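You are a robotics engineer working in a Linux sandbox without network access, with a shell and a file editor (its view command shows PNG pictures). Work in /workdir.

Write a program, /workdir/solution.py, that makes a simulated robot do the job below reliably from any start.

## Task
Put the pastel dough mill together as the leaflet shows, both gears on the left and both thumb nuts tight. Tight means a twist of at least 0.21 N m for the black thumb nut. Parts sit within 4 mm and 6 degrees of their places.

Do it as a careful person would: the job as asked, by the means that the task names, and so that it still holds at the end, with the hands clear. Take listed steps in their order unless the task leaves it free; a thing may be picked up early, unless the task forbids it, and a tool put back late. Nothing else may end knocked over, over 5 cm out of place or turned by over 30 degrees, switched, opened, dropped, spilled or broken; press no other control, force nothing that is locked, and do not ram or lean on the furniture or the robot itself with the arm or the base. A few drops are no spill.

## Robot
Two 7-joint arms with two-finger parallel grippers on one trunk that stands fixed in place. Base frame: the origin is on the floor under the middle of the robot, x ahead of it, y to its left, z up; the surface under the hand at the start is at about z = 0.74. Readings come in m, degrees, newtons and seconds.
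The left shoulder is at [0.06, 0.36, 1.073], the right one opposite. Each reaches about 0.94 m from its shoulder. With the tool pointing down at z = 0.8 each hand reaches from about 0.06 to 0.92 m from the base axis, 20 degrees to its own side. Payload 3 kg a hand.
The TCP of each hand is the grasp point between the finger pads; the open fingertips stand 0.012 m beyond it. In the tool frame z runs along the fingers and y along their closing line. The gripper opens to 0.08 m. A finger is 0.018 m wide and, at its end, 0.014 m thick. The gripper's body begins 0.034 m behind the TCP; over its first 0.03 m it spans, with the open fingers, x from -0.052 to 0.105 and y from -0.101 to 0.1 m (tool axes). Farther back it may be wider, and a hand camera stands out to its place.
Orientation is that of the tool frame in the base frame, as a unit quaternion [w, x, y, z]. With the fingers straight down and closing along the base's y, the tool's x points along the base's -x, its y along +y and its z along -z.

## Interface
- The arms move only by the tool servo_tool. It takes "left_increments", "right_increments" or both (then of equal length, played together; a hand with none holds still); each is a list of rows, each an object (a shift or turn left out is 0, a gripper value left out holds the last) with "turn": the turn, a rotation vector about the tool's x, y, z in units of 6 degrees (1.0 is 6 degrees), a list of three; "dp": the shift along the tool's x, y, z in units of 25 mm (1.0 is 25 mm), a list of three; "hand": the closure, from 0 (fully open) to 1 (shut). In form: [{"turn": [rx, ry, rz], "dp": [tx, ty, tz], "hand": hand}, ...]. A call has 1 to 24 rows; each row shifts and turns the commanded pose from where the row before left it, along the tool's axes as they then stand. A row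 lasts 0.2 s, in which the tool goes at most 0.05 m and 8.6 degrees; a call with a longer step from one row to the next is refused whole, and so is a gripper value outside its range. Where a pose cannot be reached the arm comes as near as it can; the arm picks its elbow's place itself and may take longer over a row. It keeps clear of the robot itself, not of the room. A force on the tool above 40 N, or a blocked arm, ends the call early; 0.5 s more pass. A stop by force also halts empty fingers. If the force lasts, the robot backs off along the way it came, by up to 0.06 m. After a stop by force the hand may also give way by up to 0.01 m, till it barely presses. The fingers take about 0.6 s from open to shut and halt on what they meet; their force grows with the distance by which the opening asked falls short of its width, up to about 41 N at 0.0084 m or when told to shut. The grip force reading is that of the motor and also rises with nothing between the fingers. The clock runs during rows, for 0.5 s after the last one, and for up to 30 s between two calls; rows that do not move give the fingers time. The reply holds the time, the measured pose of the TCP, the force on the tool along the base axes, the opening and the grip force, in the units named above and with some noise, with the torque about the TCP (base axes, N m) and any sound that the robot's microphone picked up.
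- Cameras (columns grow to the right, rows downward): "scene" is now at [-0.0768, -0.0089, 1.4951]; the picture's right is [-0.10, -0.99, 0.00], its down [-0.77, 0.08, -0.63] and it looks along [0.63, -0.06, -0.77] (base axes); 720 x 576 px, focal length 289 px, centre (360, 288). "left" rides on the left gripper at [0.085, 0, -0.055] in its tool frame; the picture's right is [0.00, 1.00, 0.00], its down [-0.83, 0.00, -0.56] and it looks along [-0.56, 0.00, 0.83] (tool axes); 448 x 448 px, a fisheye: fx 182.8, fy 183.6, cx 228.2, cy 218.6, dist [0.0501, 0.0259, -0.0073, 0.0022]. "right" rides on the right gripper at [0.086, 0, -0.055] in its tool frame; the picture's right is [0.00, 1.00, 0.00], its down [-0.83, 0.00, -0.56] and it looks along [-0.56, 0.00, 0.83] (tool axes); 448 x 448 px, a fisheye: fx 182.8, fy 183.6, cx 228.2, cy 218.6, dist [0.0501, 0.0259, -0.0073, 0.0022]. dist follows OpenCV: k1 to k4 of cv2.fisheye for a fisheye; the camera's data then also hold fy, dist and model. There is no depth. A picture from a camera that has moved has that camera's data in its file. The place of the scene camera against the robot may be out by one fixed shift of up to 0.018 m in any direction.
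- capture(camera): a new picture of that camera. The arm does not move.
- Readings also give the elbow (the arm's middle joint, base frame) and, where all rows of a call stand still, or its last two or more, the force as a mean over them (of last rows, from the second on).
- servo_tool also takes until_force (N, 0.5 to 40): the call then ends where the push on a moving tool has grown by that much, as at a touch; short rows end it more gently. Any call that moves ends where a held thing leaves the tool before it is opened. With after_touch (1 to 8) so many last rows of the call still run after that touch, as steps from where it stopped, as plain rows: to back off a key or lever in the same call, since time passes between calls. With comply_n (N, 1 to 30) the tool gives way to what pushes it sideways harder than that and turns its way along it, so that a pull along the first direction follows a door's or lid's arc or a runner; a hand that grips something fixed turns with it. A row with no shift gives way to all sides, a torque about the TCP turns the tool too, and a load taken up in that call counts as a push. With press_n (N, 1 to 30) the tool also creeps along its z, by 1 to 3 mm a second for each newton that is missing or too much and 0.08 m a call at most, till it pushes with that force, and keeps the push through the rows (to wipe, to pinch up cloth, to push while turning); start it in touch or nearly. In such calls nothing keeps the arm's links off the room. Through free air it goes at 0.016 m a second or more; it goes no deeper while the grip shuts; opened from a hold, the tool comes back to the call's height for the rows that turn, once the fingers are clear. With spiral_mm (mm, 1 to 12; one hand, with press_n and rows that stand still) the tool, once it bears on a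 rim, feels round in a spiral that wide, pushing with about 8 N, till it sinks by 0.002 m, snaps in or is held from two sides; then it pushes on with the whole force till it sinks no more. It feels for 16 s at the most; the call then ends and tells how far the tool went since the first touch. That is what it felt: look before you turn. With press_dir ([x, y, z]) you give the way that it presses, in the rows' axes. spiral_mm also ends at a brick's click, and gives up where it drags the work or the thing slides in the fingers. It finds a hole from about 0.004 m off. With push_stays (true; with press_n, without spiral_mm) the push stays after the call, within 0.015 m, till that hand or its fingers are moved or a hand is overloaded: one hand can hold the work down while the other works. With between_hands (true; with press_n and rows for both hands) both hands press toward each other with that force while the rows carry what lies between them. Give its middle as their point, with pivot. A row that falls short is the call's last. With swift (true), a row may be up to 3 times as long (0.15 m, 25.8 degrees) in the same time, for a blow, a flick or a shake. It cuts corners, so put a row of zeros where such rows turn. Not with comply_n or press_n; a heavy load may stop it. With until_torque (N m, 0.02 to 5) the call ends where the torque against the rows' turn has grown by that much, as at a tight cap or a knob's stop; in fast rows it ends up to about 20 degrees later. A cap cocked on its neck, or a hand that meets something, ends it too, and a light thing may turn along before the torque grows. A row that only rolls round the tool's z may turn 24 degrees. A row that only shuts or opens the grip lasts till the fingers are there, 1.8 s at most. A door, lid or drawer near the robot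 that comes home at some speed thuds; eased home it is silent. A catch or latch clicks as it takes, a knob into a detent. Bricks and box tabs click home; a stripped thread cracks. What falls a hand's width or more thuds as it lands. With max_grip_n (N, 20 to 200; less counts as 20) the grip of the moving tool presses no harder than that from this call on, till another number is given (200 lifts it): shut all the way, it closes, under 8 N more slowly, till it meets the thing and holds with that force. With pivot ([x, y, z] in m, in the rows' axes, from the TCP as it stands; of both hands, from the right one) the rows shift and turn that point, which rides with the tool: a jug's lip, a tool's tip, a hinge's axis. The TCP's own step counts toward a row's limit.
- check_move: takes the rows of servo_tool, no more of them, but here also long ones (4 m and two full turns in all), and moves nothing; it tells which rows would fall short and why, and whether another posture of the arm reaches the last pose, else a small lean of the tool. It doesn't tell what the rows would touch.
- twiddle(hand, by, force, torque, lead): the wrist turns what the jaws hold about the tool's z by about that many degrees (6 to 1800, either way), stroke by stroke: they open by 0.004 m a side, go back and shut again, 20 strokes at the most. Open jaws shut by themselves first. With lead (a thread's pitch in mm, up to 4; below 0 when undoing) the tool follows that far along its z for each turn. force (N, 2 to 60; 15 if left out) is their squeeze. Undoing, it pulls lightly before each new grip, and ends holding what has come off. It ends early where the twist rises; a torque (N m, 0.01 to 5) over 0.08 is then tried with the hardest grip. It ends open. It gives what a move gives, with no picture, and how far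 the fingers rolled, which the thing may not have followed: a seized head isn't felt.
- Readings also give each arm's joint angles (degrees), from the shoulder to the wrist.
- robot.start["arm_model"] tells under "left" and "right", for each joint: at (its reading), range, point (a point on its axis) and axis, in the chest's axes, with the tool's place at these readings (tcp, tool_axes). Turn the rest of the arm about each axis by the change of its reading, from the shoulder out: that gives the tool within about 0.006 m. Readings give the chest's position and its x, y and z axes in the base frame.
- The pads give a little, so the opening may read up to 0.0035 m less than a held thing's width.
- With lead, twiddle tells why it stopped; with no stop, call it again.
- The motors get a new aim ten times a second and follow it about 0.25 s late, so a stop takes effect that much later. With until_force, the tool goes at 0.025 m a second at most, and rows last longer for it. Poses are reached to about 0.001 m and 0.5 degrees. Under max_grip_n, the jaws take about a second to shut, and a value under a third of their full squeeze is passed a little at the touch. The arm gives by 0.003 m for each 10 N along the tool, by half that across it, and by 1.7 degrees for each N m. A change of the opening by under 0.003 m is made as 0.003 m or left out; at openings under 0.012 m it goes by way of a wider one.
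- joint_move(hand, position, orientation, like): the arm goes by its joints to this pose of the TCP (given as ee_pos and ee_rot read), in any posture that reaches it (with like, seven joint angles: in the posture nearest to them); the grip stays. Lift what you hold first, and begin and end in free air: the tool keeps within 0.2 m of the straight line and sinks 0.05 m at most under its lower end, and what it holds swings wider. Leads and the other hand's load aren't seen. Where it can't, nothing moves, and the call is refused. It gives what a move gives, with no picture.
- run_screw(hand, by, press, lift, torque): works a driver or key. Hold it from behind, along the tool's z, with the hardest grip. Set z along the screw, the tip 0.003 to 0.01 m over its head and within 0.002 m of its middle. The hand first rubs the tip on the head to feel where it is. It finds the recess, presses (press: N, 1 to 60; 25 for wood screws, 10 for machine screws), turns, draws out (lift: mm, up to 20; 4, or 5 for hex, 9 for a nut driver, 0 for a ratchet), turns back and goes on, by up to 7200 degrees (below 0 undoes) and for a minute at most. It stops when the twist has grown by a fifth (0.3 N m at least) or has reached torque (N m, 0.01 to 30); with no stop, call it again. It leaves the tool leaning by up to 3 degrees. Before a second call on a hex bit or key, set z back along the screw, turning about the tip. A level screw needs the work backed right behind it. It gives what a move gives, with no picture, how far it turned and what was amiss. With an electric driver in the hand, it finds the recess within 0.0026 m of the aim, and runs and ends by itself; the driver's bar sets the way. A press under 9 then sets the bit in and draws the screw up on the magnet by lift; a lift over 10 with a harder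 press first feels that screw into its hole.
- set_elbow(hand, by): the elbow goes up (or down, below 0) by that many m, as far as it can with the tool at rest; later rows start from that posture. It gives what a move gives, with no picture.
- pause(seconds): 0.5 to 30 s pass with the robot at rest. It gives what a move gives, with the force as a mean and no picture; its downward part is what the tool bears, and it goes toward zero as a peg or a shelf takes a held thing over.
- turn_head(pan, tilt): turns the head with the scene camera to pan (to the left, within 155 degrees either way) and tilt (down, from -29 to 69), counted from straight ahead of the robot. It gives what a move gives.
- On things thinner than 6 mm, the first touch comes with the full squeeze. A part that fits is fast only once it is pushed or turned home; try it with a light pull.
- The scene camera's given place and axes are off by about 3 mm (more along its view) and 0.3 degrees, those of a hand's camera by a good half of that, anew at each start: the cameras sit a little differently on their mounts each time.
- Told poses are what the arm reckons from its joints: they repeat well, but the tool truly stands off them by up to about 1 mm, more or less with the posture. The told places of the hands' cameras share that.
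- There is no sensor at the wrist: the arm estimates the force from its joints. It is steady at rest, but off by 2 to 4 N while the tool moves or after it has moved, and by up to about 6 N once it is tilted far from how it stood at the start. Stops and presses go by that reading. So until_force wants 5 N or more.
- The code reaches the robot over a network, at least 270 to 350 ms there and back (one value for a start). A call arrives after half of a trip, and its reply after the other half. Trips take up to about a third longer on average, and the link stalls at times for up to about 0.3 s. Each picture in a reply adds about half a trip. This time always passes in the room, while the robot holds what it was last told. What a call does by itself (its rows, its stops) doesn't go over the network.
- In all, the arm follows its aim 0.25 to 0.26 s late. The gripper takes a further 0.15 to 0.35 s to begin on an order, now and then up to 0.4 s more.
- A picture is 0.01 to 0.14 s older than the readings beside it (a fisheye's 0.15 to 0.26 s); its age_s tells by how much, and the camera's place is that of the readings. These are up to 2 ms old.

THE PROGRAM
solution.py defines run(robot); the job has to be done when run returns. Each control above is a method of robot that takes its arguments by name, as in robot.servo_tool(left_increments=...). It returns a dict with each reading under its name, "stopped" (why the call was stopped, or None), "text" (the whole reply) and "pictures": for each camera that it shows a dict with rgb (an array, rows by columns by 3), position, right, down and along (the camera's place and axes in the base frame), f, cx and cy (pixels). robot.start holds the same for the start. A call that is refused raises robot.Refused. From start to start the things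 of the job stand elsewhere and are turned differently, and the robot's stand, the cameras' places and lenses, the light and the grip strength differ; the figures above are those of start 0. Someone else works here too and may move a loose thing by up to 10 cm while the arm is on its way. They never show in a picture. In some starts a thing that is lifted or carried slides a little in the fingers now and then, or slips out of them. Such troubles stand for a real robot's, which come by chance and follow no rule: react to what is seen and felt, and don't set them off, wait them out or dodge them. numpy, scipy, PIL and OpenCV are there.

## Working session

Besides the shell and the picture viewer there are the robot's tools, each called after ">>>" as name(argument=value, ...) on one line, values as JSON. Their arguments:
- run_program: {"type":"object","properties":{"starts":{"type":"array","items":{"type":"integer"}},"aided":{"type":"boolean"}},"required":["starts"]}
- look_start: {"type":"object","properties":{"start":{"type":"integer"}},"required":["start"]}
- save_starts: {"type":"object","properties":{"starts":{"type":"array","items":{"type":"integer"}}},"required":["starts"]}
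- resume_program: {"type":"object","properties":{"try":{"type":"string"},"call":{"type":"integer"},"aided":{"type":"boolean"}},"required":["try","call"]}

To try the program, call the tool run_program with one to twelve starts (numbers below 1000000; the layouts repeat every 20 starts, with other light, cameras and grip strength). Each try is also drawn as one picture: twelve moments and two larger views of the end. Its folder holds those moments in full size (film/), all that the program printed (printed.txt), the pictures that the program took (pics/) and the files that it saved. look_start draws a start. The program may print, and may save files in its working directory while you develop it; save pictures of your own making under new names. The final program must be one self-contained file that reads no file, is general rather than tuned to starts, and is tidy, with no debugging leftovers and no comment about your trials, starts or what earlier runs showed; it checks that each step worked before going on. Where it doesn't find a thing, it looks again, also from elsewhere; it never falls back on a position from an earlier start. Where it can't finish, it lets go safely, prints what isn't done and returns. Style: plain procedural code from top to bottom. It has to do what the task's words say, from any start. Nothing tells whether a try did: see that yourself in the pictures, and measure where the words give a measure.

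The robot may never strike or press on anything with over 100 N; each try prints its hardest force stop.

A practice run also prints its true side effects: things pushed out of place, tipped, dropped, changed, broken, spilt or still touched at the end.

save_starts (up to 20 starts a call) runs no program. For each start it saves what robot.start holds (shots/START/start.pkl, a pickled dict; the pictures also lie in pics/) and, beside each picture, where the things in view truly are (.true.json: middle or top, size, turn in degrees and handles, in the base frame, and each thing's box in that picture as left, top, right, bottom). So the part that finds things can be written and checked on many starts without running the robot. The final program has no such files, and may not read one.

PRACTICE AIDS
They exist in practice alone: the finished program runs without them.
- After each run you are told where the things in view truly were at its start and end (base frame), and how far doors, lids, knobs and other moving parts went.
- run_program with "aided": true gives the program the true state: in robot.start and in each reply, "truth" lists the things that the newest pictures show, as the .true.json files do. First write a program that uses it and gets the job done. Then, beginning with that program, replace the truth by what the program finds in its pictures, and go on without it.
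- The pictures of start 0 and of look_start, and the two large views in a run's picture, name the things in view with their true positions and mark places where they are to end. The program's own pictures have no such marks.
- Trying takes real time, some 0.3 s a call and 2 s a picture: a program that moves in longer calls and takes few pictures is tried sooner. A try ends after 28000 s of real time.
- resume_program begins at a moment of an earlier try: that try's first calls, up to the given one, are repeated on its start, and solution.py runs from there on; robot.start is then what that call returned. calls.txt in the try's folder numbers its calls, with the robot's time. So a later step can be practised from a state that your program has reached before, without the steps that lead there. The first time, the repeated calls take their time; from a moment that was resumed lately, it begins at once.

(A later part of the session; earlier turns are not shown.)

```bash
cd /workdir; cat src/f_stock.py; cat src/g_grasps.py
```

```text
# ---------------------------------------------------------------- keeping track of things

STOCK = ['top plate', 'hand wheel roller', 'plain roller', 'roller rest', 'flour pan'] + [
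    kind for kind in ('thumb nut', 'top bearing', 'bottom bearing', 'spacer block') for _ in range(2)]
FIXTURES = ('frame', 'leaflet', 'plate rest', 'roller rest')
LOOKOUTS = (('left', 420, 300), ('left', 680, 300), ('left', 680, 0),
            ('right', 680, -300), ('right', 420, -300), ('right', 420, 0))


def new_thing(kind, pose=None):
    return SimpleNamespace(kind=kind, pose=pose, seated=False, moves=0)


def without(things, thing):
    return [other for other in things if other is not thing]


def gap(thing, other):
    a, b = (carry(each.pose, cloud(each.kind, 12.0))[:, :2] for each in (thing, other))
    return norm(a[:, None] - b).min()


def pass_mark(kind):
    return {'frame': 0.56, 'thumb nut': 0.5, 'top bearing': 0.5, 'bottom bearing': 0.5}.get(kind, 0.42)


def survey(yaw):
    """Views of the whole table."""
    return [look_from(hand, shift(x, y, 310) @ turn(-yaw * SIDE[hand] * Z) @ DOWN) for hand, x, y in LOOKOUTS]


def nearer_hand(place):
    return min(SIDE, key=lambda hand: abs(polar(hand, shift(*place) @ DOWN)[0] - 540))


def look_round(hand, place, height):
    """Views of a place from three sides."""
    radius, bearing = polar(hand, shift(*place) @ DOWN)[:2]
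    rolls = np.array([110, 0, -110]) * np.copysign(1, polar(hand, tool(hand))[2])
    return [look_from(hand, from_polar(hand, np.clip(radius, 400, 720), bearing, roll, height)) for roll in rolls]


def table_spots():
    spots = grid((600, 0), (500, 800), 4)
    return spots[on_table(spots, 12)]


def find_leaflet(views):
    """Gives how well the best guess for the leaflet behind the frame agrees with the views, and that guess."""
    views, spots = among(views, [S.frame]), table_spots()
    poses = guesses('leaflet', views, spots[spots[:, 0] > S.frame.pose[0, 3]], False, 3)
    return max([(0, None)] + [(colour_merit('leaflet', views, T), T) for T in poses], key=lambda guess: guess[0])


def find_workplace():
    """Finds the table, the frame and the leaflet, and checks the hand cameras against the frame. Gives the views."""
    views, frame = [], S.frame
    for yaw in (0, 70):
        views += survey(yaw)
        S.table = find_table(views)
        near = [blank_surroundings(view) for view in views]
        mark, frame.pose = best_match('frame', guesses('frame', near, grid((550, 0), 220, 5), False, 3), near)
        merit, leaflet = find_leaflet(views) if mark > pass_mark('frame') else (0, None)
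        if merit > 0.8:
            break
    if mark <= pass_mark('frame'):
        raise Setback('the frame is nowhere to be seen')
    S.things = [frame] + [new_thing('leaflet', leaflet)] * bool(merit > 0.5)
    for hand in ('right', 'left'):
        for x, y, z, yaw in ((-30, 0, 230, 0), (0, 10, 190, -100), (10, -20, 210, 60)):
            views.append(look_from(hand, frame.pose @ shift(x, y * SIDE[hand], z) @ turn(yaw * SIDE[hand] * Z) @ DOWN))
    frame.pose = fit('frame', frame.pose, views, FLAT, (8, 6, 4, 3, 2))
    frame.pose = fit('frame', frame.pose, views, FLAT, (8, 6, 4, 3, 2, 2, 1.5, 1.5, 1.5), mounts=True)
    return views


def in_sight(thing, views):
    points = carry(thing.pose, np.vstack(list(marks(thing.kind).values())))
    sights = [(view['free'], *project(view, points)) for view in views]
    return any(np.mean(distance < np.minimum(lookup(free, pixels), 330)) > 0.8 for free, pixels, distance in sights)


def lose(thing):
    S.things = without(S.things, thing)
    S.missing.append(thing)


def recheck(views, target=None):
    """Fits the target and the loose things in sight anew. Those that are no longer there go missing."""
    all_there = True
    for thing in S.things:
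        if thing.seated or thing.kind in FIXTURES or not (thing is target or in_sight(thing, views)):
            continue
        between = among(views, without(S.things, thing))
        if thing is target or in_sight(thing, between):
            centre = carry(thing.pose, middle(thing.kind))
            yaws = (0, 36, -36, 72, -72) if thing.kind in BLOCKS else (0,)
            mark, pose = best_match(thing.kind, [spun(thing.pose, centre, yaw) for yaw in yaws], between)
            if mark > pass_mark(thing.kind):
                thing.pose = pose
            else:
                lose(thing)
                all_there = False
    return all_there


def search(views):
    """Looks for the missing things in these views."""
    views = among([blank_surroundings(view) for view in views], S.things)
    spots = table_spots()
    spots = spots[height_map([thing for thing in S.things if thing.kind == 'leaflet'], 8)[map_cells(spots)] == 0]
    if S.mishap:
        tops = spots + height_map(S.things, 0)[map_cells(spots)][:, None] * Z
        spots = np.vstack([spots, tops[tops[:, 2] > 0]])
    for thing in sorted(S.missing, key=lambda thing: STOCK.index(thing.kind)):
        poses = guesses(thing.kind, views, spots, S.mishap, 3) + [thing.pose] * (thing.pose is not None)
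        mark, pose = best_match(thing.kind, poses, views)
        if mark > pass_mark(thing.kind):
            found = [new_thing(thing.kind, pose)]
            if thing.kind == 'top plate' and abs(pose[2, 3] - 14) < 2:
                S.things = [other for other in S.things if other.kind != 'plate rest']
                found.append(new_thing('plate rest', shift(z=-14) @ pose))
            S.missing, S.things, views = without(S.missing, thing), S.things + found, among(views, found)


def take_stock():
    """Looks for the missing things: round where they were last, then all over the table."""
    for thing in S.missing:
        if thing.pose is not None and any(thing is other for other in S.missing):
            place = carry(thing.pose, middle(thing.kind))
            views = look_round(nearer_hand(place), place, 190)
            recheck(views)
            search(views)
    for yaw in (70, 0):
        if any(thing.kind not in FIXTURES for thing in S.missing):
            views = survey(yaw)
            recheck(views)
            search(views)


# ---------------------------------------------------------------- choosing a grasp

# For each part: its width in the fingers, heights of the grasp over its foot, shifts toward the hand's camera.
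FITTING_HOLDS = {
    'flour pan': (56, (20,), (14, 20, 26)),
    'bottom bearing': (21, (19,), (0,)),
    'spacer block': (21, (37,), (0,)),
    'top bearing': (14, (38, 40.5), (0,)),
    'plain roller': (40, (0, 4), range(-26, 51, 8)),
    'hand wheel roller': (40, (0, 4), range(-26, 51, 8)),
    'top plate': (58, (5, 14), (0, -10, 10, -20, 20)),
    'thumb nut': (31, (23,), (0,)),
}


def suits(kind, grasp, width):
    """Whether the hand, at this pose in a part's frame, meets the part with its pads alone."""
    points = carry(inv(grasp), cloud(kind, 2.0))
    return not inside(PALM + WRIST, points - 3 * Z).any() and not inside(fingers(width + 2), points - 1.5 * Z).any()


@lru_cache(None)
def fitting_holds(kind):
    """Grasps from above with which a part can go into the frame: (cost, tool pose in the part's frame, width)."""
    width, heights, shifts = FITTING_HOLDS[kind]
    leans = (0,) if kind == 'thumb nut' else (0, -8, 8, -16, 16, -24, 24)
    yaws = range(0, 360, 30 if kind == 'top bearing' else 180)
    holds = [(abs(lean) / 8 + abs(x) / 20 + (z - heights[0]) / 6 + (yaw % 180 > 0),
              shift(z=z) @ turn(yaw * Z) @ DOWN @ shift(x) @ turn(lean * Y), width)
             for z, x, lean, yaw in product(heights, shifts, leans, yaws)]
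    return [hold for hold in holds if suits(kind, *hold[1:])]


def pinches(kind):
    """Where the fingers can close on a part: (cost, a pose in the part's frame with y along their line, width)."""
    centre = shift(z={'top bearing': 11, 'thumb nut': 18.5}.get(kind, middle(kind)[2]))
    if kind in BLOCKS:
        found = [(0, centre, 21), (1, centre @ turn(90 * Z), 36), (1, centre @ turn(90 * X), 2 * middle(kind)[2])]
        stem = [(2, shift(z=34) @ turn(yaw * Z), 14) for yaw in range(0, 180, 30)]
        return found[:2] + stem if kind == 'top bearing' else found
    reach = {'top plate': 80, 'thumb nut': 0}.get(kind, 40)
    found = [(abs(x) / 20, shift(x) @ centre, FITTING_HOLDS[kind][0]) for x in range(-reach, reach + 1, 20)]
    if kind == 'flour pan':
        found += [(4, shift(54.2 * s, 0, 15) @ turn(90 * Z), 1.5) for s in (-1, 1)]
        found += [(4, shift(0, 22 * s, 11) @ turn(90 * X), 22) for s in (-1, 1)]
    return found


@lru_cache(None)
def moving_holds(kind):
    """Grasps from all sides, for standing a part up or for taking it to a better place."""
    leans = range(-32, 33, 8) if kind in ROLLERS + ('top plate',) else range(0, 360, 8)
    holds = []
    for (cost, pinch, width), flip, lean, back in product(pinches(kind), (0, 180), leans, (0, 4, 8, 11)):
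        grasp = pinch @ turn(flip * Z) @ DOWN @ turn(lean * Y) @ shift(z=-back)
        for cost_down, _, _ in ways_down(kind, inv(grasp))[:1] if suits(kind, grasp, width) else ():
            holds.append((cost + cost_down + back / 8, grasp, width))
    return holds


def stances(part):
    """Poses that all describe the part as it lies, each with a cost."""
    T = part.pose
    if part.kind in ROLLERS:
        level = T @ turn(-np.degrees(np.arctan2(T[2, 1], T[2, 2])) * X)
        return [(abs(roll) / 12, level @ turn(roll * X)) for roll in (0, -8, 8, -16, 16, -24, 24)]
    if part.kind == 'thumb nut' and abs(T[2, 2]) < 0.95:
        T = T @ turn(np.degrees(np.arctan2(T[2, 1], T[2, 0])) * Z)
        return [(0, T), (0, T @ turn(180 * Z))]
    return [(0, T @ A) for A in alike(part.kind)]


def way_in(T):
    """The way back from a grasp: as nearly straight up as the fingers allow."""
    way = Z - T[2, 1] * T[:3, 1]
    return way / norm(way)


def can_grasp(heights, hand, T, width):
    return all(headroom(heights, arm_points(hand, shift(*back * way_in(T)) @ T, width)) > 1.2 for back in (0, 20, 50))


def drop_at(heights, hand, T, width):
    """How far above the pose T the hand has to let go."""
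    return max(0, 2 - headroom(heights, arm_points(hand, T, width + 8)))


def ways_down(kind, grip):
    """The ways to let go of a part so held: (cost, its pose in the fingers, its pose at rest). Upright costs least."""
    found = []
    turns = alike(kind)[::6] if kind == 'thumb nut' else alike(kind)
    for lying, A, tip in product(ways_to_lie(kind, True), turns, (0, -6, 6, -12, 12)):
        at_rest = shift(*-carry(lying @ A, middle(kind))[:2]) @ lying @ A
        pose = turn(tip * (at_rest @ inv(grip))[:3, 1]) @ at_rest
        if (pose @ inv(grip))[2, 2] < -0.55:
            pose = resting(kind, pose)
            if carry(pose @ inv(grip), hand_points(50))[:, 2].min() > 1:
                found.append((10 * (1 - lying[2, 2]) + abs(tip) / 6, pose, at_rest))
    return sorted(found, key=lambda way: way[0])


def grasps(part, holds, skew=0):
    """The grasps among holds that an arm could make on the part as it lies. With a skew, the fingers come down
    that many degrees off square, and turn the part as they shut."""
    found, places = [], {hand: tool(hand)[:2, 3] for hand in SIDE}
    for (stance_cost, pose), (cost, grasp, width) in product(stances(part), holds):
        T = pose @ grasp
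        if T[2, 2] < -0.55 and abs(T[2, 1]) < 0.5:
            T = spun(T, T[:3, 3], skew)
            for hand, effort in ((hand, strain(hand, T)) for hand in SIDE):
                cost_there = effort + norm(places[hand] - T[:2, 3]) / 1500 + 3 * (1 + T[2, 2])
                found += [SimpleNamespace(cost=cost + stance_cost + cost_there, hand=hand, pose=pose, skew=skew,
                                          grasp=inv(pose) @ T if skew else grasp, width=width, then=[])] * bool(effort < MOST_STRAIN)
    return found


def first_workable(part, plans):
    """The cheapest plan that leaves the hand room round the part and that the arm can carry out."""
    tight, wide = (height_map(without(S.things, part), margin) for margin in (3, 9))
    roomy = []
    for plan in sorted(plans, key=lambda plan: plan.cost):
        T = plan.pose @ plan.grasp
        for heights, play, cost in ((wide, 10, 0), (tight, 8, 1.5), (tight, 4, 3))[:2 if plan.skew else 3]:
            if len(roomy) < 60 and can_grasp(heights, plan.hand, T, min(80, plan.width + 2 * play)):
                plan.opening, plan.cost = min(80, plan.width + 2 * play), plan.cost + cost
                roomy.append(plan)
                break
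    for plan in sorted(roomy, key=lambda plan: plan.cost)[:20]:
        T = plan.pose @ plan.grasp
        park(OTHER[plan.hand])
        if within_reach(plan.hand, [shift(z=150) @ T, T, shift(z=150) @ T] + plan.then):
            return plan
    return None


def plan_fitting(part, step):
    """A grasp with which the part can go straight to its seat."""
    tight, wide = (height_map(without(S.things, part), margin) for margin in (2, 6))
    drops, plans = {}, []
    for plan in grasps(part, fitting_holds(part.kind)):
        T, key = S.frame.pose @ step.seat @ shift(z=step.thread) @ plan.grasp, (plan.hand, id(plan.grasp))
        if key not in drops:
            drops[key] = [drop_at(heights, plan.hand, T, plan.width) for heights in (tight, wide)]
        drop, wary_drop = drops[key]
        if drop < step.slack - 1 and strain(plan.hand, T) < MOST_STRAIN:
            plan.cost += strain(plan.hand, T) + 2 * (wary_drop > step.slack)
            plan.then = [shift(z=max(drop, 190 - T[2, 3])) @ T, shift(z=drop) @ T]
            plans.append(plan)
    return first_workable(part, plans)


def plan_moving(part):
    """A grasp with which the part can be set down elsewhere, as nearly upright as may be."""
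    for skew in (0, 12, -12) if extent(part.kind) > 100 else (0, 12, -12, 24, -24):
        plan = first_workable(part, grasps(part, moving_holds(part.kind), skew))
        if plan:
            return plan
    return None
```

```bash
cd /workdir; cat src/a_shapes.py; cat dev/log.py; cat dev/ed.py
```

```text
"""Puts the pastel dough mill together in the order of its leaflet.

Lengths are in mm and angles in degrees. Poses are 4 x 4 matrices in the robot's base frame, with z counted
from the table top. Things are found by matching their shapes to the pictures of the two hand cameras.
"""
from functools import lru_cache
from itertools import product
from types import SimpleNamespace

import cv2
import numpy as np
from scipy.spatial.transform import Rotation

TABLE = np.array([0.0, 0.0, 740.0])
X, Y, Z = np.eye(3)
S = SimpleNamespace()


# ---------------------------------------------------------------- poses

def shift(x=0.0, y=0.0, z=0.0):
    T = np.eye(4)
    T[:3, 3] = x, y, z
    return T


def turn(vector):
    """The turn about a vector by as many degrees as it is long."""
    T = np.eye(4)
    T[:3, :3] = cv2.Rodrigues(np.radians(np.array(vector, float)))[0]
    return T


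def turn_of(T):
    return np.degrees(Rotation.from_matrix(T[:3, :3]).as_rotvec())


def inv(T):
    return np.linalg.inv(T)


def carry(T, points):
    return points @ T[:3, :3].T + T[:3, 3]


def norm(v):
    return np.linalg.norm(v, axis=-1)


def angle(a, b):
    return np.degrees(np.arccos(np.clip(a @ b / norm(a) / norm(b), -1, 1)))


DOWN = turn(180 * Y)


# ---------------------------------------------------------------- shapes

GREEN, RED, GOLD, BLACK, PALE, WOOD, STEEL, BARE, HOLE, SPACE = range(10)
SIGNS = list(product((-1, 1), repeat=2))


def box(colour, xs, ys, zs):
    """A solid is (colour, the axis about which it is round, its low corner, its high corner)."""
    spans = np.array([sorted(s) if np.ndim(s) else (-s, s) for s in (xs, ys, zs)], float)
    return colour, None, spans[:, 0], spans[:, 1]


def rod(colour, axis, span, radius, centre=(0, 0)):
    spans = [(c - radius, c + radius) for c in centre]
    spans.insert(axis, span)
    return (colour, axis) + box(colour, *spans)[2:]


def block(colour, height, bridge):
    return ([box(colour, 6.5, 10.5, bridge)]
            + [box(colour, (6.5 * s, 12.5 * s), 10.5, (0, height)) for s in (-1, 1)]
            + [box(colour, (12.5 * s, 18 * s), (7.5 * t, 10.5 * t), (0, height)) for s, t in SIGNS])


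def roller(end):
    return [rod(STEEL, 0, (-61, 61), 20), rod(STEEL, 0, (-90, end), 6), rod(BLACK, 0, (-99, -90), 20)]


SHAPES = {
    'frame': [box(GREEN, 62, 115, (0, 8)), box(GOLD, (-61, -57.5), 45, (8, 24))]
    + [box(GREEN, (13.5 * s, 31.5 * s), (68.5 * t, 81.5 * t), (8, 128)) for s, t in SIGNS]
    + [box(GREEN, 13.5, (68.5 * s, 81.5 * s), (8, 40)) for s in (-1, 1)]
    + [rod(STEEL, 2, (128, 144.5), 3.7, (-22 * s, 75 * s)) for s in (-1, 1)]
    + [rod(STEEL, 2, (8, 9), 3.6, (51.3 * s, 104.7 * t)) for s, t in SIGNS],
    'leaflet': [box(PALE, 210, (0, 298), (-1, 0))]
    + [box(SPACE, 212, (13 * k, 298 - 29 * k), (-25 * k - 25, -25 * k - 1)) for k in range(7)],
    'roller rest': [box(WOOD, (69 * s, 81 * s), 62, (0, 34)) for s in (-1, 1)]
    + [box(WOOD, 69, (32 * s, 48 * s), (0, 8)) for s in (-1, 1)]
    + [box(WOOD, (69 * s, 81 * s), (y * t, (y + 9) * t), (34, 43)) for s, t in SIGNS for y in (24, 47)],
    'plate rest': [box(WOOD, (34 * s, 46 * s), 40, (0, 14)) for s in (-1, 1)],
    'flour pan': [box(PALE, 55, 28, (0, 1.5))]
    + [box(PALE, 55, (26.5 * s, 28 * s), (1.5, 22)) for s in (-1, 1)]
    + [box(PALE, (53.5 * s, 55 * s), 26.5, (1.5, 22)) for s in (-1, 1)],
    'bottom bearing': block(GOLD, 22, (0, 15.5)),
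    'spacer block': block(PALE, 42, (6.5, 35.5)),
    'top bearing': block(RED, 22, (6.5, 22)) + [rod(RED, 2, (22, 43), 7)],
    'plain roller': roller(87),
    'hand wheel roller': roller(96) + [rod(RED, 0, (96, 103.5), 34.5), rod(SPACE, 0, (103.5, 134), 29)],
    'top plate': [box(GREEN, 92, 29, (0, 8))]
    + [rod(HOLE, 2, (0, 8), 8.7, (75 * s, 0)) for s in (-1, 1)]
    + [rod(HOLE, 2, (0, 8), 4.5, (75 * s, 22 * s)) for s in (-1, 1)],
    'thumb nut': [rod(BLACK, 2, (0, 12), 10.5), rod(BLACK, 2, (12, 25), 15.4), rod(HOLE, 2, (0, 25), 4)],
}
ROLLERS = ('plain roller', 'hand wheel roller')
BLOCKS = ('bottom bearing', 'spacer block', 'top bearing')
PALM = [box(SPACE, 22, 101.5, (-70, -34)), box(SPACE, 32, 104, (-105, -70)), box(SPACE, (-52, -22), 16, (-80, -34))]
WRIST = [box(SPACE, (77, 108), 12, (-80, -60)), box(SPACE, (84, 103), 12, (-60, -50)),
         box(SPACE, (30, 77), 4, (-97, -71)), rod(SPACE, 2, (-130, -100), 46), rod(SPACE, 2, (-260, -130), 56)]
WRIST_JOINT = rod(SPACE, 1, (-100, 100), 55, (88, -207))


def fingers(opening):
    steps = ((0, 14, 12, -6), (0, 20, -6, -16), (4, 27, -16, -34))
    return [box(SPACE, 9, ((opening / 2 + a) * s, (opening / 2 + b) * s), (z0, z1))
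            for a, b, z0, z1 in steps for s in (-1, 1)]


def seen_solids(kind):
    return [s for s in SHAPES[kind] if s[0] < HOLE]


def inside(solids, points):
    found = np.zeros(len(points), bool)
    for _, axis, lo, hi in solids:
        u = (2 * points - lo - hi) / (hi - lo)
        found |= (np.abs(u).max(1) < 1) & (axis is None or (u * u).sum(1) - u[:, axis] ** 2 < 1)
    return found


def crossing(solid, start, way, slack=0.0):
    """At which multiples of way the lines from start enter and leave a solid."""
    _, axis, lo, hi = solid
    half = ((hi - lo) / 2 - slack).astype(way.dtype)
    start = (start - (lo + hi) / 2).astype(way.dtype)
    enter, leave = -np.inf, np.inf
    for k in range(3) if axis is None else (axis,):
        rate = 1 / (way[..., k] + 1e-9)
        middle, reach = -start[..., k] * rate, half[k] * np.abs(rate)
        enter, leave = np.maximum(enter, middle - reach), np.minimum(leave, middle + reach)
    if axis is not None:
        i, j = (axis + 1) % 3, (axis + 2) % 3
        square = way[..., i] ** 2 + way[..., j] ** 2 + 1e-12
        middle = -(start[..., i] * way[..., i] + start[..., j] * way[..., j]) / square
        gap = middle ** 2 - (start[..., i] ** 2 + start[..., j] ** 2 - half[i] ** 2) / square
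        reach = np.sign(gap) * np.sqrt(np.abs(gap))
        enter, leave = np.maximum(enter, middle - reach), np.minimum(leave, middle + reach)
    return enter, leave


def skin(solid, step):
    """Points all over the surface of a solid."""
    _, axis, lo, hi = solid
    lines = [np.linspace(-1, 1, int(np.ceil(size / step)) + 1) for size in hi - lo]
    u = np.vstack([np.stack(np.meshgrid(*[(-1, 1) if i == k else lines[i] for i in range(3)]), -1).reshape(-1, 3)
                   for k in range(3)])
    if axis is not None:
        across = np.arange(3) != axis
        u[:, across] /= np.maximum(norm(u[:, across]), 1)[:, None]
    return (lo + hi) / 2 + np.unique(u, axis=0) * (hi - lo) / 2


@lru_cache(None)
def cloud(kind, step):
    return np.vstack([skin(s, step * (3 if kind == 'leaflet' else 1)) for s in SHAPES[kind] if s[0] != HOLE])


@lru_cache(None)
def middle(kind):
    points = np.vstack([s[2:] for s in seen_solids(kind)])
    return (points.min(0) + points.max(0)) / 2


@lru_cache(None)
def extent(kind):
    return norm(np.ptp(np.vstack([s[2:] for s in seen_solids(kind)]), axis=0))


@lru_cache(None)
def creases(kind):
    """Points 1 mm apart along the sharp edges of a shape, each with the direction of its edge."""
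    found = []
    for colour, axis, lo, hi in SHAPES[kind]:
        for k in () if colour == SPACE else range(3) if axis is None else (axis,):
            way, a, b = np.roll(np.eye(3), -k, 0)
            centre, half = (lo + hi) / 2, (hi - lo) / 2
            if axis is None:
                for s, t in SIGNS:
                    points = centre + half * (s * a + t * b) + np.outer(np.arange(0.7 - half[k], half[k] - 0.5), way)
                    filled = sum(inside(seen_solids(kind), points + 0.15 * (i * a + j * b)) for i, j in SIGNS)
                    found += [np.r_[p, way] for p in points[filled % 2 == 1]]
            else:
                radius = half @ a
                for s, t in product((-1, 1), np.arange(0, 2 * np.pi, 1 / radius)):
                    out = np.cos(t) * a + np.sin(t) * b
                    point = centre + s * half * way + radius * out
                    if colour != HOLE or s > 0 or kind == 'thumb nut':
                        found.append(np.r_[point, np.cross(way, out)])
    return np.array(found)


def outline(kind, eye, stride):
    """The edge points of a shape that an eye sees, with their directions, in the shape's own frame."""
    found = [creases(kind)[::stride]]
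    for _, axis, lo, hi in seen_solids(kind):
        if axis is not None:
            way, a, b = np.roll(np.eye(3), -axis, 0)
            centre, half = (lo + hi) / 2, (hi - lo) / 2
            u, v = (eye - centre) @ a, (eye - centre) @ b
            along = np.outer(np.arange(0.7 - half[axis], half[axis] - 0.5, stride), way)
            for s in (-1, 1):
                t = np.arctan2(v, u) + s * np.arccos(min(1, half @ a / np.hypot(u, v)))
                points = centre + along + half @ a * (np.cos(t) * a + np.sin(t) * b)
                found.append(np.c_[points, np.tile(way, (len(points), 1))])
    found = np.vstack(found)
    clear = np.ones(len(found), bool)
    for solid in seen_solids(kind):
        enter, leave = crossing(solid, found[:, :3], eye - found[:, :3], 0.08)
        clear &= leave <= np.maximum(enter, 0)
    return found[clear, :3], found[clear, 3:]


# ---- development only: logs every reply
import pickle as _pk, time as _tm
_run = run
def run(robot):
    f = open('log.pkl', 'wb')
    def strip(r):
        r = dict(r); r['pictures'] = {c: {k: v for k, v in p.items() if k != 'rgb'} for c, p in (r.get('pictures') or {}).items()}
        return r
    _pk.dump(('start', {}, strip(robot.start)), f)
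    class W:
        start = robot.start; Refused = robot.Refused
        def __getattr__(s, n):
            def g(**kw):
                try: r = getattr(robot, n)(**kw)
                except robot.Refused as e:
                    _pk.dump((n, kw, str(e)), f); f.flush(); raise
                _pk.dump((n, kw, strip(r)), f); f.flush(); return r
            return g
    t0, c0 = _tm.time(), _tm.process_time()
    try: _run(W())
    finally: print('real %.0f cpu %.0f' % (_tm.time() - t0, _tm.process_time() - c0))
import glob,os
F={os.path.basename(p)[0]:p for p in glob.glob('/workdir/src/*.py')}
def sub(f,a,b):
    p=F[f]; s=open(p).read(); assert s.count(a)==1,(f,a,s.count(a)); open(p,'w').write(s.replace(a,b))
def between(f,a,b,new):
    p=F[f]; s=open(p).read(); i=s.index(a); j=s.index(b,i) if b else len(s); open(p,'w').write(s[:i]+new+s[j:])
```

```bash
cd /workdir; cat src/b_pictures.py; cat src/c_matching.py
```

```text
# ---------------------------------------------------------------- pictures

FAR = 1e4


def grid(centre, reach, step, heights=(0,)):
    lines = [np.arange(c - r, c + r + 1e-6, step) for c, r in zip(centre, np.broadcast_to(reach, 2))]
    return np.stack(np.meshgrid(*lines, heights), -1).reshape(-1, 3).astype(float)


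def bend(lens, theta):
    return theta * np.polyval(np.r_[lens['dist'][::-1], 1].astype(theta.dtype), theta * theta)


def pixel_rays(lens):
    rows, cols = np.indices(lens['rgb'].shape[:2])
    x, y = (cols - lens['cx']) / lens['f'], (rows - lens['cy']) / lens['fy']
    radius = np.hypot(x, y) + 1e-9
    thetas = np.linspace(0, 1.6, 800)
    theta = np.interp(radius, bend(lens, thetas), thetas)
    return np.dstack([np.sin(theta) * x / radius, np.sin(theta) * y / radius, np.cos(theta)]).astype(np.float32)


def camera(view):
    return view['tool'] @ S.mount[view['hand']]


def project(view, points):
    """The pixels of points and their distances from the camera."""
    lens = view['lens']
    q = carry(inv(camera(view)).astype(points.dtype), points)
    radius = np.hypot(q[..., 0], q[..., 1]) + 1e-6
    scale = bend(lens, np.minimum(np.arctan2(radius, q[..., 2]), 1.6)) / radius
    pixels = np.stack([lens['f'] * scale * q[..., 0] + lens['cx'], lens['fy'] * scale * q[..., 1] + lens['cy']], -1)
    return pixels, np.hypot(radius, q[..., 2])


def lookup(image, pixels):
    cols = np.clip(pixels[..., 0] + 0.5, 0, image.shape[1] - 1).astype(np.int32)
    rows = np.clip(pixels[..., 1] + 0.5, 0, image.shape[0] - 1).astype(np.int32)
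    return image[rows, cols]


def render(view, solids, T):
    """For each pixel the distance to the solids at pose T, and their colour there."""
    depth = np.full(view['rays'].shape[:2], FAR, np.float32)
    colours = np.full(depth.shape, -1, np.int8)
    eye = inv(T) @ camera(view)
    lattice = np.array(list(product(np.linspace(0, 1, 4), repeat=3)))
    for solid in solids:
        pixels = project(view, carry(T, solid[2] + lattice * (solid[3] - solid[2])))[0]
        pad = 2 + 0.05 * np.ptp(pixels, axis=0)
        (x0, y0), (x1, y1) = np.maximum([pixels.min(0) - pad, pixels.max(0) + pad], 0).astype(int)
        window = np.s_[y0:y1, x0:x1]
        enter, leave = crossing(solid, eye[:3, 3], view['rays'][window] @ eye[:3, :3].T.astype(np.float32))
        hit = (enter < leave) & (enter > 0) & (enter < depth[window])
        depth[window][hit], colours[window][hit] = enter[hit], solid[0]
    return depth, colours


def grow(image, pixels):
    return cv2.dilate(image, cv2.getStructuringElement(cv2.MORPH_ELLIPSE, (2 * pixels + 1,) * 2))


def band(value, *corners):
    """Rises from 0 to 1 between the first two corners, and falls again between the last two."""
    return np.interp(value, corners, (0, 1, 1, 0)).astype(np.float32)


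def colour_maps(view):
    """How much each pixel looks like each colour, judged against the table top as this camera sees it."""
    tone = np.log(cv2.GaussianBlur(view['rgb'], (0, 0), 0.5) + 6)
    if view['hand'] not in S.table_tone:
        pixels, distance = project(view, grid((550, 0), (170, 520), 10))
        S.table_tone[view['hand']] = np.median(lookup(tone, pixels)[distance < lookup(view['free'], pixels)], axis=0)
    tone -= S.table_tone[view['hand']]
    tone = np.dstack([tone.mean(2), tone[..., 0] - tone[..., 1], tone[..., 1] - tone[..., 2]])
    near_table = (tone[..., 0] > -0.6) & (np.abs(tone[..., 1]) < 0.06) & (np.abs(tone[..., 2]) < 0.065)
    sums = np.dstack([tone, np.ones_like(tone[..., 0])]) * (near_table & (view['free'] == FAR))[..., None]
    sums = cv2.resize(cv2.GaussianBlur(sums[::4, ::4], (0, 0), 6), tone.shape[1::-1])
    light, red, yellow = np.moveaxis(tone - sums[..., :3] / (sums[..., 3:] + 0.03), -1, 0)
    grey = band(red, -0.22, -0.12, 0.08, 0.18)
    bare = band(red, -0.08, -0.04, 0.04, 0.08) * band(yellow, -0.06, -0.03, 0.05, 0.1) * band(light, -0.7, -0.4, 0.2, 0.4)
    return np.dstack([
        band(red, -9, -8, -0.26, -0.12),
        band(red, 0.3, 0.48, 8, 9),
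        band(yellow, 0.25, 0.4, 8, 9) * band(red, -0.15, 0, 0.4, 0.55),
        band(light, -9, -8, -0.6, -0.3) * grey * band(yellow + 0.15 * light, -9, -8, -0.13, -0.07),
        band(yellow, -9, -8, -0.06, -0.02) * grey * band(light, -1.0, -0.6, 8, 9),
        band(red, 0.05, 0.12, 0.3, 0.42) * band(yellow, 0.03, 0.1, 0.36, 0.5),
        1 - bare,
        bare])


def told_pose(picture):
    T = shift(*(np.array(picture['position']) * 1000 - TABLE))
    T[:3, :3] = Rotation.from_matrix(np.c_[picture['right'], picture['down'], picture['along']]).as_matrix()
    return T


def make_view(hand, picture, tool, opening):
    """A picture with the pose of its hand, with how far each pixel sees past that hand, and with its colours."""
    if hand not in S.rays:
        S.rays[hand] = pixel_rays(picture)
    rgb = cv2.GaussianBlur(picture['rgb'].astype(np.float32), (0, 0), 0.5)
    view = dict(hand=hand, lens=picture, tool=tool, rays=S.rays[hand], rgb=rgb)
    depth = render(view, PALM + fingers(opening), tool)[0]
    depth[view['rays'][..., 2] < 0.43] = depth[[0, -1]] = depth[:, [0, -1]] = 0
    view['free'] = -grow(-depth, 3)
    view['colours'] = colour_maps(view)
    return view


def among(views, things):
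    """Copies of the views in which these things hide what is behind them and account for their own colours."""
    views = [dict(view, free=view['free'].copy(), colours=view['colours'].copy()) for view in views]
    for view, thing in product(views, things):
        depth, colours = render(view, seen_solids(thing.kind), thing.pose)
        view['free'] = np.minimum(view['free'], -grow(-depth, 1))
        for colour in np.unique(colours[depth < FAR]):
            view['colours'][grow((colours == colour).astype(np.uint8), 2) > 0, colour] = np.nan
        depth = np.minimum(depth, render(view, [s for s in SHAPES[thing.kind] if s[0] == SPACE], thing.pose)[0])
        rows, cols = np.nonzero(grow((depth < FAR).astype(np.uint8), 2))
        shiny = (PALE, BLACK) * (thing.kind in ('flour pan',) + ROLLERS)
        view['colours'][rows[:, None], cols[:, None], range(BARE) if thing.kind == 'leaflet' else (STEEL,) + shiny] = np.nan
    return views


def agreement(views, points, colours):
    """How well the views show these colours at these points; where they hardly show a point, a third."""
    total = weight = 0
    for view in views:
        pixels, distance = project(view, points.astype(np.float32))
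        cols, rows = np.moveaxis(np.clip(pixels + 0.5, 0, len(view['free']) - 1).astype(np.int32), -1, 0)
        value = view['colours'][rows, cols, colours]
        share = ((distance < view['free'][rows, cols] + 3) & (value >= 0)) / distance ** 2
        total, weight = total + share * np.nan_to_num(value), weight + share
    return (total + 1e-6 / 3) / (weight + 1e-6)


def find_table(views):
    """The outline of the table top."""
    spots = grid((600, 0), (500, 800), 5)
    bare = agreement(views, spots, BARE).reshape(321, 201) > 0.65
    bare = cv2.morphologyEx(bare.astype(np.uint8), cv2.MORPH_OPEN, np.ones((5, 5)))
    _, patches, sizes, _ = cv2.connectedComponentsWithStats(bare)
    large = (patches > 0) & (sizes[patches, cv2.CC_STAT_AREA] > 1500)
    return cv2.approxPolyDP(cv2.convexHull(spots[large.ravel(), :2].astype(np.float32)), 4, True)[:, 0]


def on_table(points, margin=0.0):
    sides = np.roll(S.table, -1, 0) - S.table
    inward = sides[:, ::-1] * (-1, 1) / norm(sides)[:, None]
    return (points[..., :2] @ inward.T - (S.table * inward).sum(1)).min(-1) > margin


def blank_surroundings(view):
    """Takes the colours of floor and walls out of a view."""
    eye = camera(view)
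    ways = view['rays'] @ eye[:3, :3].T
    off = ~on_table(eye[:3, 3] + ways * (eye[2, 3] / np.maximum(-ways[..., 2:], 1e-3)), 3)
    return dict(view, colours=np.where(off[..., None], np.nan, view['colours']))


# ---------------------------------------------------------------- matching shapes to pictures

LOOSE = (20, 20, 20, 20, 20, 20)
LEVEL = (20, 20, 0.5, 0.02, 0.02, 20)
FLAT = (20, 20, 0.05, 0.02, 0.02, 20)


def edge_points(view, kind, T):
    """The edge points of a shape in a view: places, pixels, normals, and pixels per mm along the normals."""
    eye = camera(view)[:3, 3]
    stride = max(1.5 * norm(eye - carry(T, middle(kind))) / view['lens']['f'], len(creases(kind)) / 1500, 1)
    points, ways = outline(kind, carry(inv(T), eye), round(stride))
    points, ways = carry(T, points), ways @ T[:3, :3].T
    pixels, distance = project(view, points)
    seen = distance < lookup(view['free'], pixels) + 1
    points, ways, pixels = points[seen], ways[seen], pixels[seen]
    slopes = (project(view, points[:, None] + 0.1 * np.eye(3))[0] - pixels[:, None]) * 10
    along = np.einsum('nk,nkd->nd', ways, slopes)
    normals = along[:, ::-1] * (-1, 1) / (norm(along)[:, None] + 1e-9)
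    return points, pixels, normals, np.einsum('nkd,nd->nk', slopes, normals)


def edge_profiles(view, pixels, normals, reach):
    """Steps along the normals, and at each step how steep an edge of the picture lies there and just where."""
    steps = np.arange(-reach - 0.75, reach + 0.76, 0.25)
    profile = np.zeros((len(pixels), len(steps), 3), np.float32)
    for aside in (-0.7, 0.7) if len(pixels) else ():
        at = (pixels + aside * normals[:, ::-1] * (-1, 1))[:, None] + steps[:, None] * normals[:, None]
        profile += cv2.remap(view['rgb'], at.astype(np.float32), None, cv2.INTER_CUBIC) / 2
    slope = norm(profile[:, 4:] - profile[:, :-4])
    before, here, after = slope[:, :-2], slope[:, 1:-1], slope[:, 2:]
    between = np.clip(0.5 * (before - after) / np.minimum(before + after - 2 * here, -1e-6), -1, 1)
    return here * ((here >= before) & (here > after)), steps[3:-3] + 0.25 * between


def clarity(slope):
    return np.clip((slope - 2.5) / 7, 0, 1)


def nearest_edges(view, pixels, normals, reach):
    """How far along each normal the picture has an edge, and how clear that edge is, from 0 to 1."""
    slopes, offsets = edge_profiles(view, pixels, normals, reach)
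    best = np.arange(len(pixels)), (np.sqrt(slopes) * np.exp(-0.5 * (offsets / (0.6 * reach)) ** 2)).argmax(1)
    return offsets[best], clarity(slopes[best])


def pixel_rates(points, slopes, about):
    """How far edge points move in the picture for each mm along and each degree about the axes of a pose."""
    return np.c_[slopes @ about[:3, :3], np.radians(np.cross(points - about[:3, 3], slopes) @ about[:3, :3])]


def nudged(T, step, about):
    return about @ shift(*step[:3]) @ turn(step[3:6]) @ inv(about) @ T


def spun(T, centre, yaw):
    return nudged(T, yaw * np.eye(6)[5], shift(*centre))


def sweep(kind, T, views, spans, about=None):
    """Tries all small moves within spans, along and about the axes of about, and takes the one that meets most edges."""
    about = shift(*carry(T, middle(kind))) if about is None else about
    moves = np.array(list(product(*[np.linspace(-span, span, 15) if span else [0] for span in spans])), np.float32)
    merit = -norm(moves / (np.array(spans) + 1e-9))
    for view in views:
        points, pixels, normals, slopes = (a[::1 + len(a) // 300] for a in edge_points(view, kind, T))
        if len(points) > 10:
            offsets = moves @ pixel_rates(points, slopes, about).T.astype(np.float32)
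            reach = min(np.ceil(np.abs(offsets).max()) + 2, 30)
            edges = np.sqrt(np.clip(edge_profiles(view, pixels, normals, reach)[0] - 2.5, 0, 25) / 25)
            edges = cv2.filter2D(edges, -1, np.exp(-np.linspace(-2, 2, 17) ** 2 * 150 / (50 + reach ** 2))[None])
            columns = np.clip((offsets + reach) * 4 + 0.5, 0, edges.shape[1] - 1).astype(np.int32)
            merit = merit + np.minimum(edges, 1)[np.arange(len(points)), columns].sum(1)
    return nudged(T, moves[merit.argmax()].astype(float), about)


def fit(kind, T, views, spread, reaches=(3, 2, 1.5, 1.5), about=None, mounts=False):
    """Moves a shape till its edges lie on those in the views. spread tells how far it may shift along and turn
    about the axes of the pose about. With mounts, the cameras' seats on the hands are corrected too."""
    about = shift(*carry(T, middle(kind))) if about is None else about
    firmness = 1 / np.r_[spread, [2, 2, 2, 0.3, 0.3, 0.3] * 2] ** 2
    moved = np.zeros(18)
    for reach in reaches:
        matrix, pull = np.diag(firmness), -firmness * moved
        for view in views:
            points, pixels, normals, slopes = edge_points(view, kind, T)
            offset, clear = nearest_edges(view, pixels, normals, reach)
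            seat = -pixel_rates(points, slopes, camera(view)) * mounts
            rates = np.c_[pixel_rates(points, slopes, about), seat * (view['hand'] == 'left'), seat * (view['hand'] == 'right')]
            weighted = rates.T * clear / (1 + (offset / (0.3 * reach)) ** 2)
            matrix, pull = matrix + weighted @ rates, pull + weighted @ offset
        step = np.linalg.solve(matrix, pull)
        moved += step
        T = nudged(T, step, about)
        for hand, k in (('left', 6), ('right', 12)) if mounts else ():
            S.mount[hand] = S.mount[hand] @ shift(*step[k:k + 3]) @ turn(step[k + 3:k + 6])
    return T


def grades(kind, T, views):
    """How well a shape at T matches the views, each from 0 to 1: its colours, its edges, the edges seen on it."""
    sums = np.zeros((4, 2))
    for view in views:
        depth, colours = render(view, seen_solids(kind), T)
        x, y, w, h = cv2.boundingRect((depth < view['free']).astype(np.uint8))
        if w < 2 or h < 2:
            continue
        corner = np.maximum((x - 5, y - 5), 0)
        window = np.s_[corner[1]:y + h + 5, corner[0]:x + w + 5]
        depth, colours, free, maps = depth[window], colours[window], view['free'][window], view['colours'][window]
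        for colour in np.unique(colours[depth < free]):
            mask = ((depth < free) & (colours == colour)).astype(np.uint8)
            rim = (grow(mask, 4) > grow(mask, 1)) & (depth == FAR) & (free > grow(depth * mask, 4))
            for k, values in enumerate((maps[..., colour][mask > 0], maps[..., colour][rim])):
                sums[k] += np.array([np.nansum(values), np.sum(values >= 0)]) * (0.1 if colour == STEEL else 1)
        _, pixels, normals, _ = edge_points(view, kind, T)
        offset, clear = nearest_edges(view, pixels, normals, 1.5)
        sums[2] += np.sum(clear * np.exp(-(offset / 0.8) ** 2)), len(pixels)
        drawn = np.zeros(depth.shape, np.uint8)
        drawn[tuple(lookup(np.dstack(np.indices(depth.shape)), pixels - corner).T)] = 1
        slope = np.hypot(*[norm(cv2.Sobel(view['rgb'][window], -1, i, 1 - i)) / 8 for i in (0, 1)])
        slope = np.clip(slope - 2.5, 0, 12) * grow((depth < free).astype(np.uint8), 1)
        sums[3] += np.sum(slope * cv2.dilate(drawn, np.ones((3, 3)))), np.sum(slope)
    on, around, edges, explained = sums[:, 0] / (sums[:, 1] + (20, 5, 10, 200))
    return np.array([on - around, edges, explained])


def grade(kind, T, views):
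    return grades(kind, T, views) @ (0.4, 0.45, 0.15)


@lru_cache(None)
def marks(kind):
    """Some points just under the surface of a shape for each of its colours, the most telling colour first."""
    if kind == 'leaflet':
        foot = np.r_[np.linspace(-204, 204, 16), [-204, 204] * 4][:, None] * X
        return {PALE: foot + 5 * Y, BARE: np.r_[foot[:16] + (0, -10, 8), foot[16:] * 1.09]}
    found = {}
    for colour, axis, lo, hi in sorted(seen_solids(kind), key=lambda solid: solid[0]):
        inset = np.minimum((hi - lo) * 0.3, 2)
        found.setdefault(colour, []).append(skin((colour, axis, lo + inset, hi - inset), 3))
    chosen = {}
    for colour, groups in found.items():
        points = np.vstack(groups)
        gaps, chosen[colour] = norm(points - points.mean(0)), []
        for _ in range(48 // len(found)):
            chosen[colour].append(points[gaps.argmax()])
            gaps = np.minimum(gaps, norm(points - chosen[colour][-1]))
    return {colour: np.array(points) for colour, points in chosen.items()}


def resting(kind, T):
    """The pose T moved up or down till the shape stands on the table."""
    return shift(z=-carry(T, cloud(kind, 4.0))[:, 2].min()) @ T


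@lru_cache(None)
def ways_to_lie(kind, fallen):
    """The poses in which a thing can lie, apart from its yaw and its place on the table."""
    on_end, on_side, on_head = turn(90 * Y), turn(90 * X), turn(180 * Y)
    turns = {'bottom bearing': [on_end, on_side, on_head], 'spacer block': [on_end, on_side],
             'top bearing': [on_end, on_side, turn(125 * Y), turn(100 * X), on_head], 'thumb nut': [on_side, on_head],
             'flour pan': [on_end, on_side, on_head]}.get(kind, []) * fallen
    if kind == 'leaflet':
        return [shift(z=5) @ turn(61 * X)]
    return [resting(kind, T) for T in [turn(-4.3 * (kind == 'hand wheel roller') * Y)] + turns]


def ways_to_be_propped(kind, fallen):
    """The poses in which a long part can lie on its rest, or with one end or one side on something."""
    if kind not in ROLLERS + ('top plate',):
        return []
    tilts = [7 * Y, 14 * X] if kind == 'top plate' else [7 * Y, -11 * Y, 16 * Y, -20 * Y]
    return [shift(z=14 if kind == 'top plate' else 40)] + [resting(kind, turn(tilt)) for tilt in tilts * fallen]


def colour_merit(kind, views, poses):
    """For an array of poses, how well the colours in the views agree with a shape there."""
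    groups = marks(kind)
    points = np.vstack(list(groups.values()))
    placed = points @ np.swapaxes(poses[..., :3, :3], -1, -2) + poses[..., None, :3, 3]
    seen = agreement(views, placed, np.repeat(list(groups), len(points) // len(groups)))
    return seen.reshape(seen.shape[:-1] + (len(groups), -1)).mean(-1).prod(-1)


def climb(kind, views, T, size):
    """Slides and turns a shape to where its colours agree best."""
    for step in (12, 8, 6, 4, 4, 3, 2, 2, 1, 1)[3 * (size < 100):]:
        centre = shift(*carry(T, middle(kind)))
        turned = [centre @ turn(yaw * step * 60 / size * Z) @ inv(centre) @ T for yaw in (0, -1, 1, -2, 2)]
        poses = np.array([shift(x * step, y * step) @ A for x, y, A in product((0, -1, 1), (0, -1, 1), turned)])
        T = poses[colour_merit(kind, views, poses).argmax()]
    return T


def guesses(kind, views, spots, fallen, count):
    """The likeliest poses of a thing by its colours alone. spots are places on which it may lie."""
    colour, anchor = next((c, (p.min(0) + p.max(0)) / 2) for c, p in marks(kind).items())
    size = extent(kind)
    yaws = {'frame': np.arange(-24, 25, 4), 'leaflet': np.arange(-130, -49, 5), 'thumb nut': np.arange(0, 180, 20)}
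    yaws = yaws.get(kind, np.arange(0, 360, 6 if size > 100 else 20))
    found = []
    for lying in ways_to_lie(kind, fallen) + ways_to_be_propped(kind, fallen):
        lying = shift(*-carry(lying, anchor)[:2]) @ lying
        likely = agreement(views, spots + carry(lying, anchor), colour)
        if kind == 'leaflet':
            likely *= agreement(views, spots - 20 * X, BARE) > 0.5
        places = spots[likely > max(0.35, 0.5 * likely.max())]
        if not len(places):
            continue
        places = places[np.random.default_rng(0).permutation(len(places))[:1000 if kind == 'frame' else 250]]
        poses = np.array([shift(*place) for place in places])[:, None] @ [turn(yaw * Z) @ lying for yaw in yaws]
        poses, kept = poses.reshape(-1, 4, 4), []
        for T in poses[np.argsort(-colour_merit(kind, views, poses))[:200]]:
            if len(kept) < count and all(apart(kind, T, other) > 0.15 * size for other in kept):
                kept.append(T)
        found += [climb(kind, views, T, size) for T in kept]
    merits = [colour_merit(kind, views, T) for T in found]
    return [T for T, merit in zip(found, merits) if merit > 0.7 * max(merits)]


def alike(kind):
    """The turns of a shape that leave it as it was."""
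    if kind == 'thumb nut':
        return [turn(yaw * Z) for yaw in range(0, 360, 15)]
    if kind in ('frame', 'leaflet') + ROLLERS:
        return [np.eye(4)]
    turns = [np.eye(4), turn(180 * Z)]
    return turns + [T @ shift(z=42) @ turn(180 * X) for T in turns if kind == 'spacer block']


def apart(kind, A, B):
    """How far the points of a shape at pose A lie from their like at pose B."""
    points = np.vstack(list(marks(kind).values()))
    if kind in ROLLERS:
        points = points * X
    return min(norm(carry(A @ T, points) - carry(B, points)).max() for T in alike(kind))


def settle(kind, T, views):
    """Fits a shape that lies on something level, from up to some mm off."""
    T = sweep(kind, T, views, (9, 9, 0, 0, 0, min(20, 1200 / extent(kind))))
    return fit(kind, T, views, FLAT)


def best_match(kind, poses, views):
    """The grade and the pose of the best fit that starts from one of these poses."""
    if not poses:
        return 0, None
    T = max([settle(kind, T, views) for T in poses], key=lambda T: grade(kind, T, views))
    if kind == 'frame':
        return grade(kind, T, views), T
    level = fit(kind, T, views, LEVEL, (1.5, 1.5))
    tipped = fit(kind, T, views, LOOSE, (4, 3, 2, 2, 1.5, 1.5))
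    if grade(kind, tipped, views) > grade(kind, level, views) + (0 if kind in ROLLERS else 0.05):
        level = tipped
    return grade(kind, level, views), level
```

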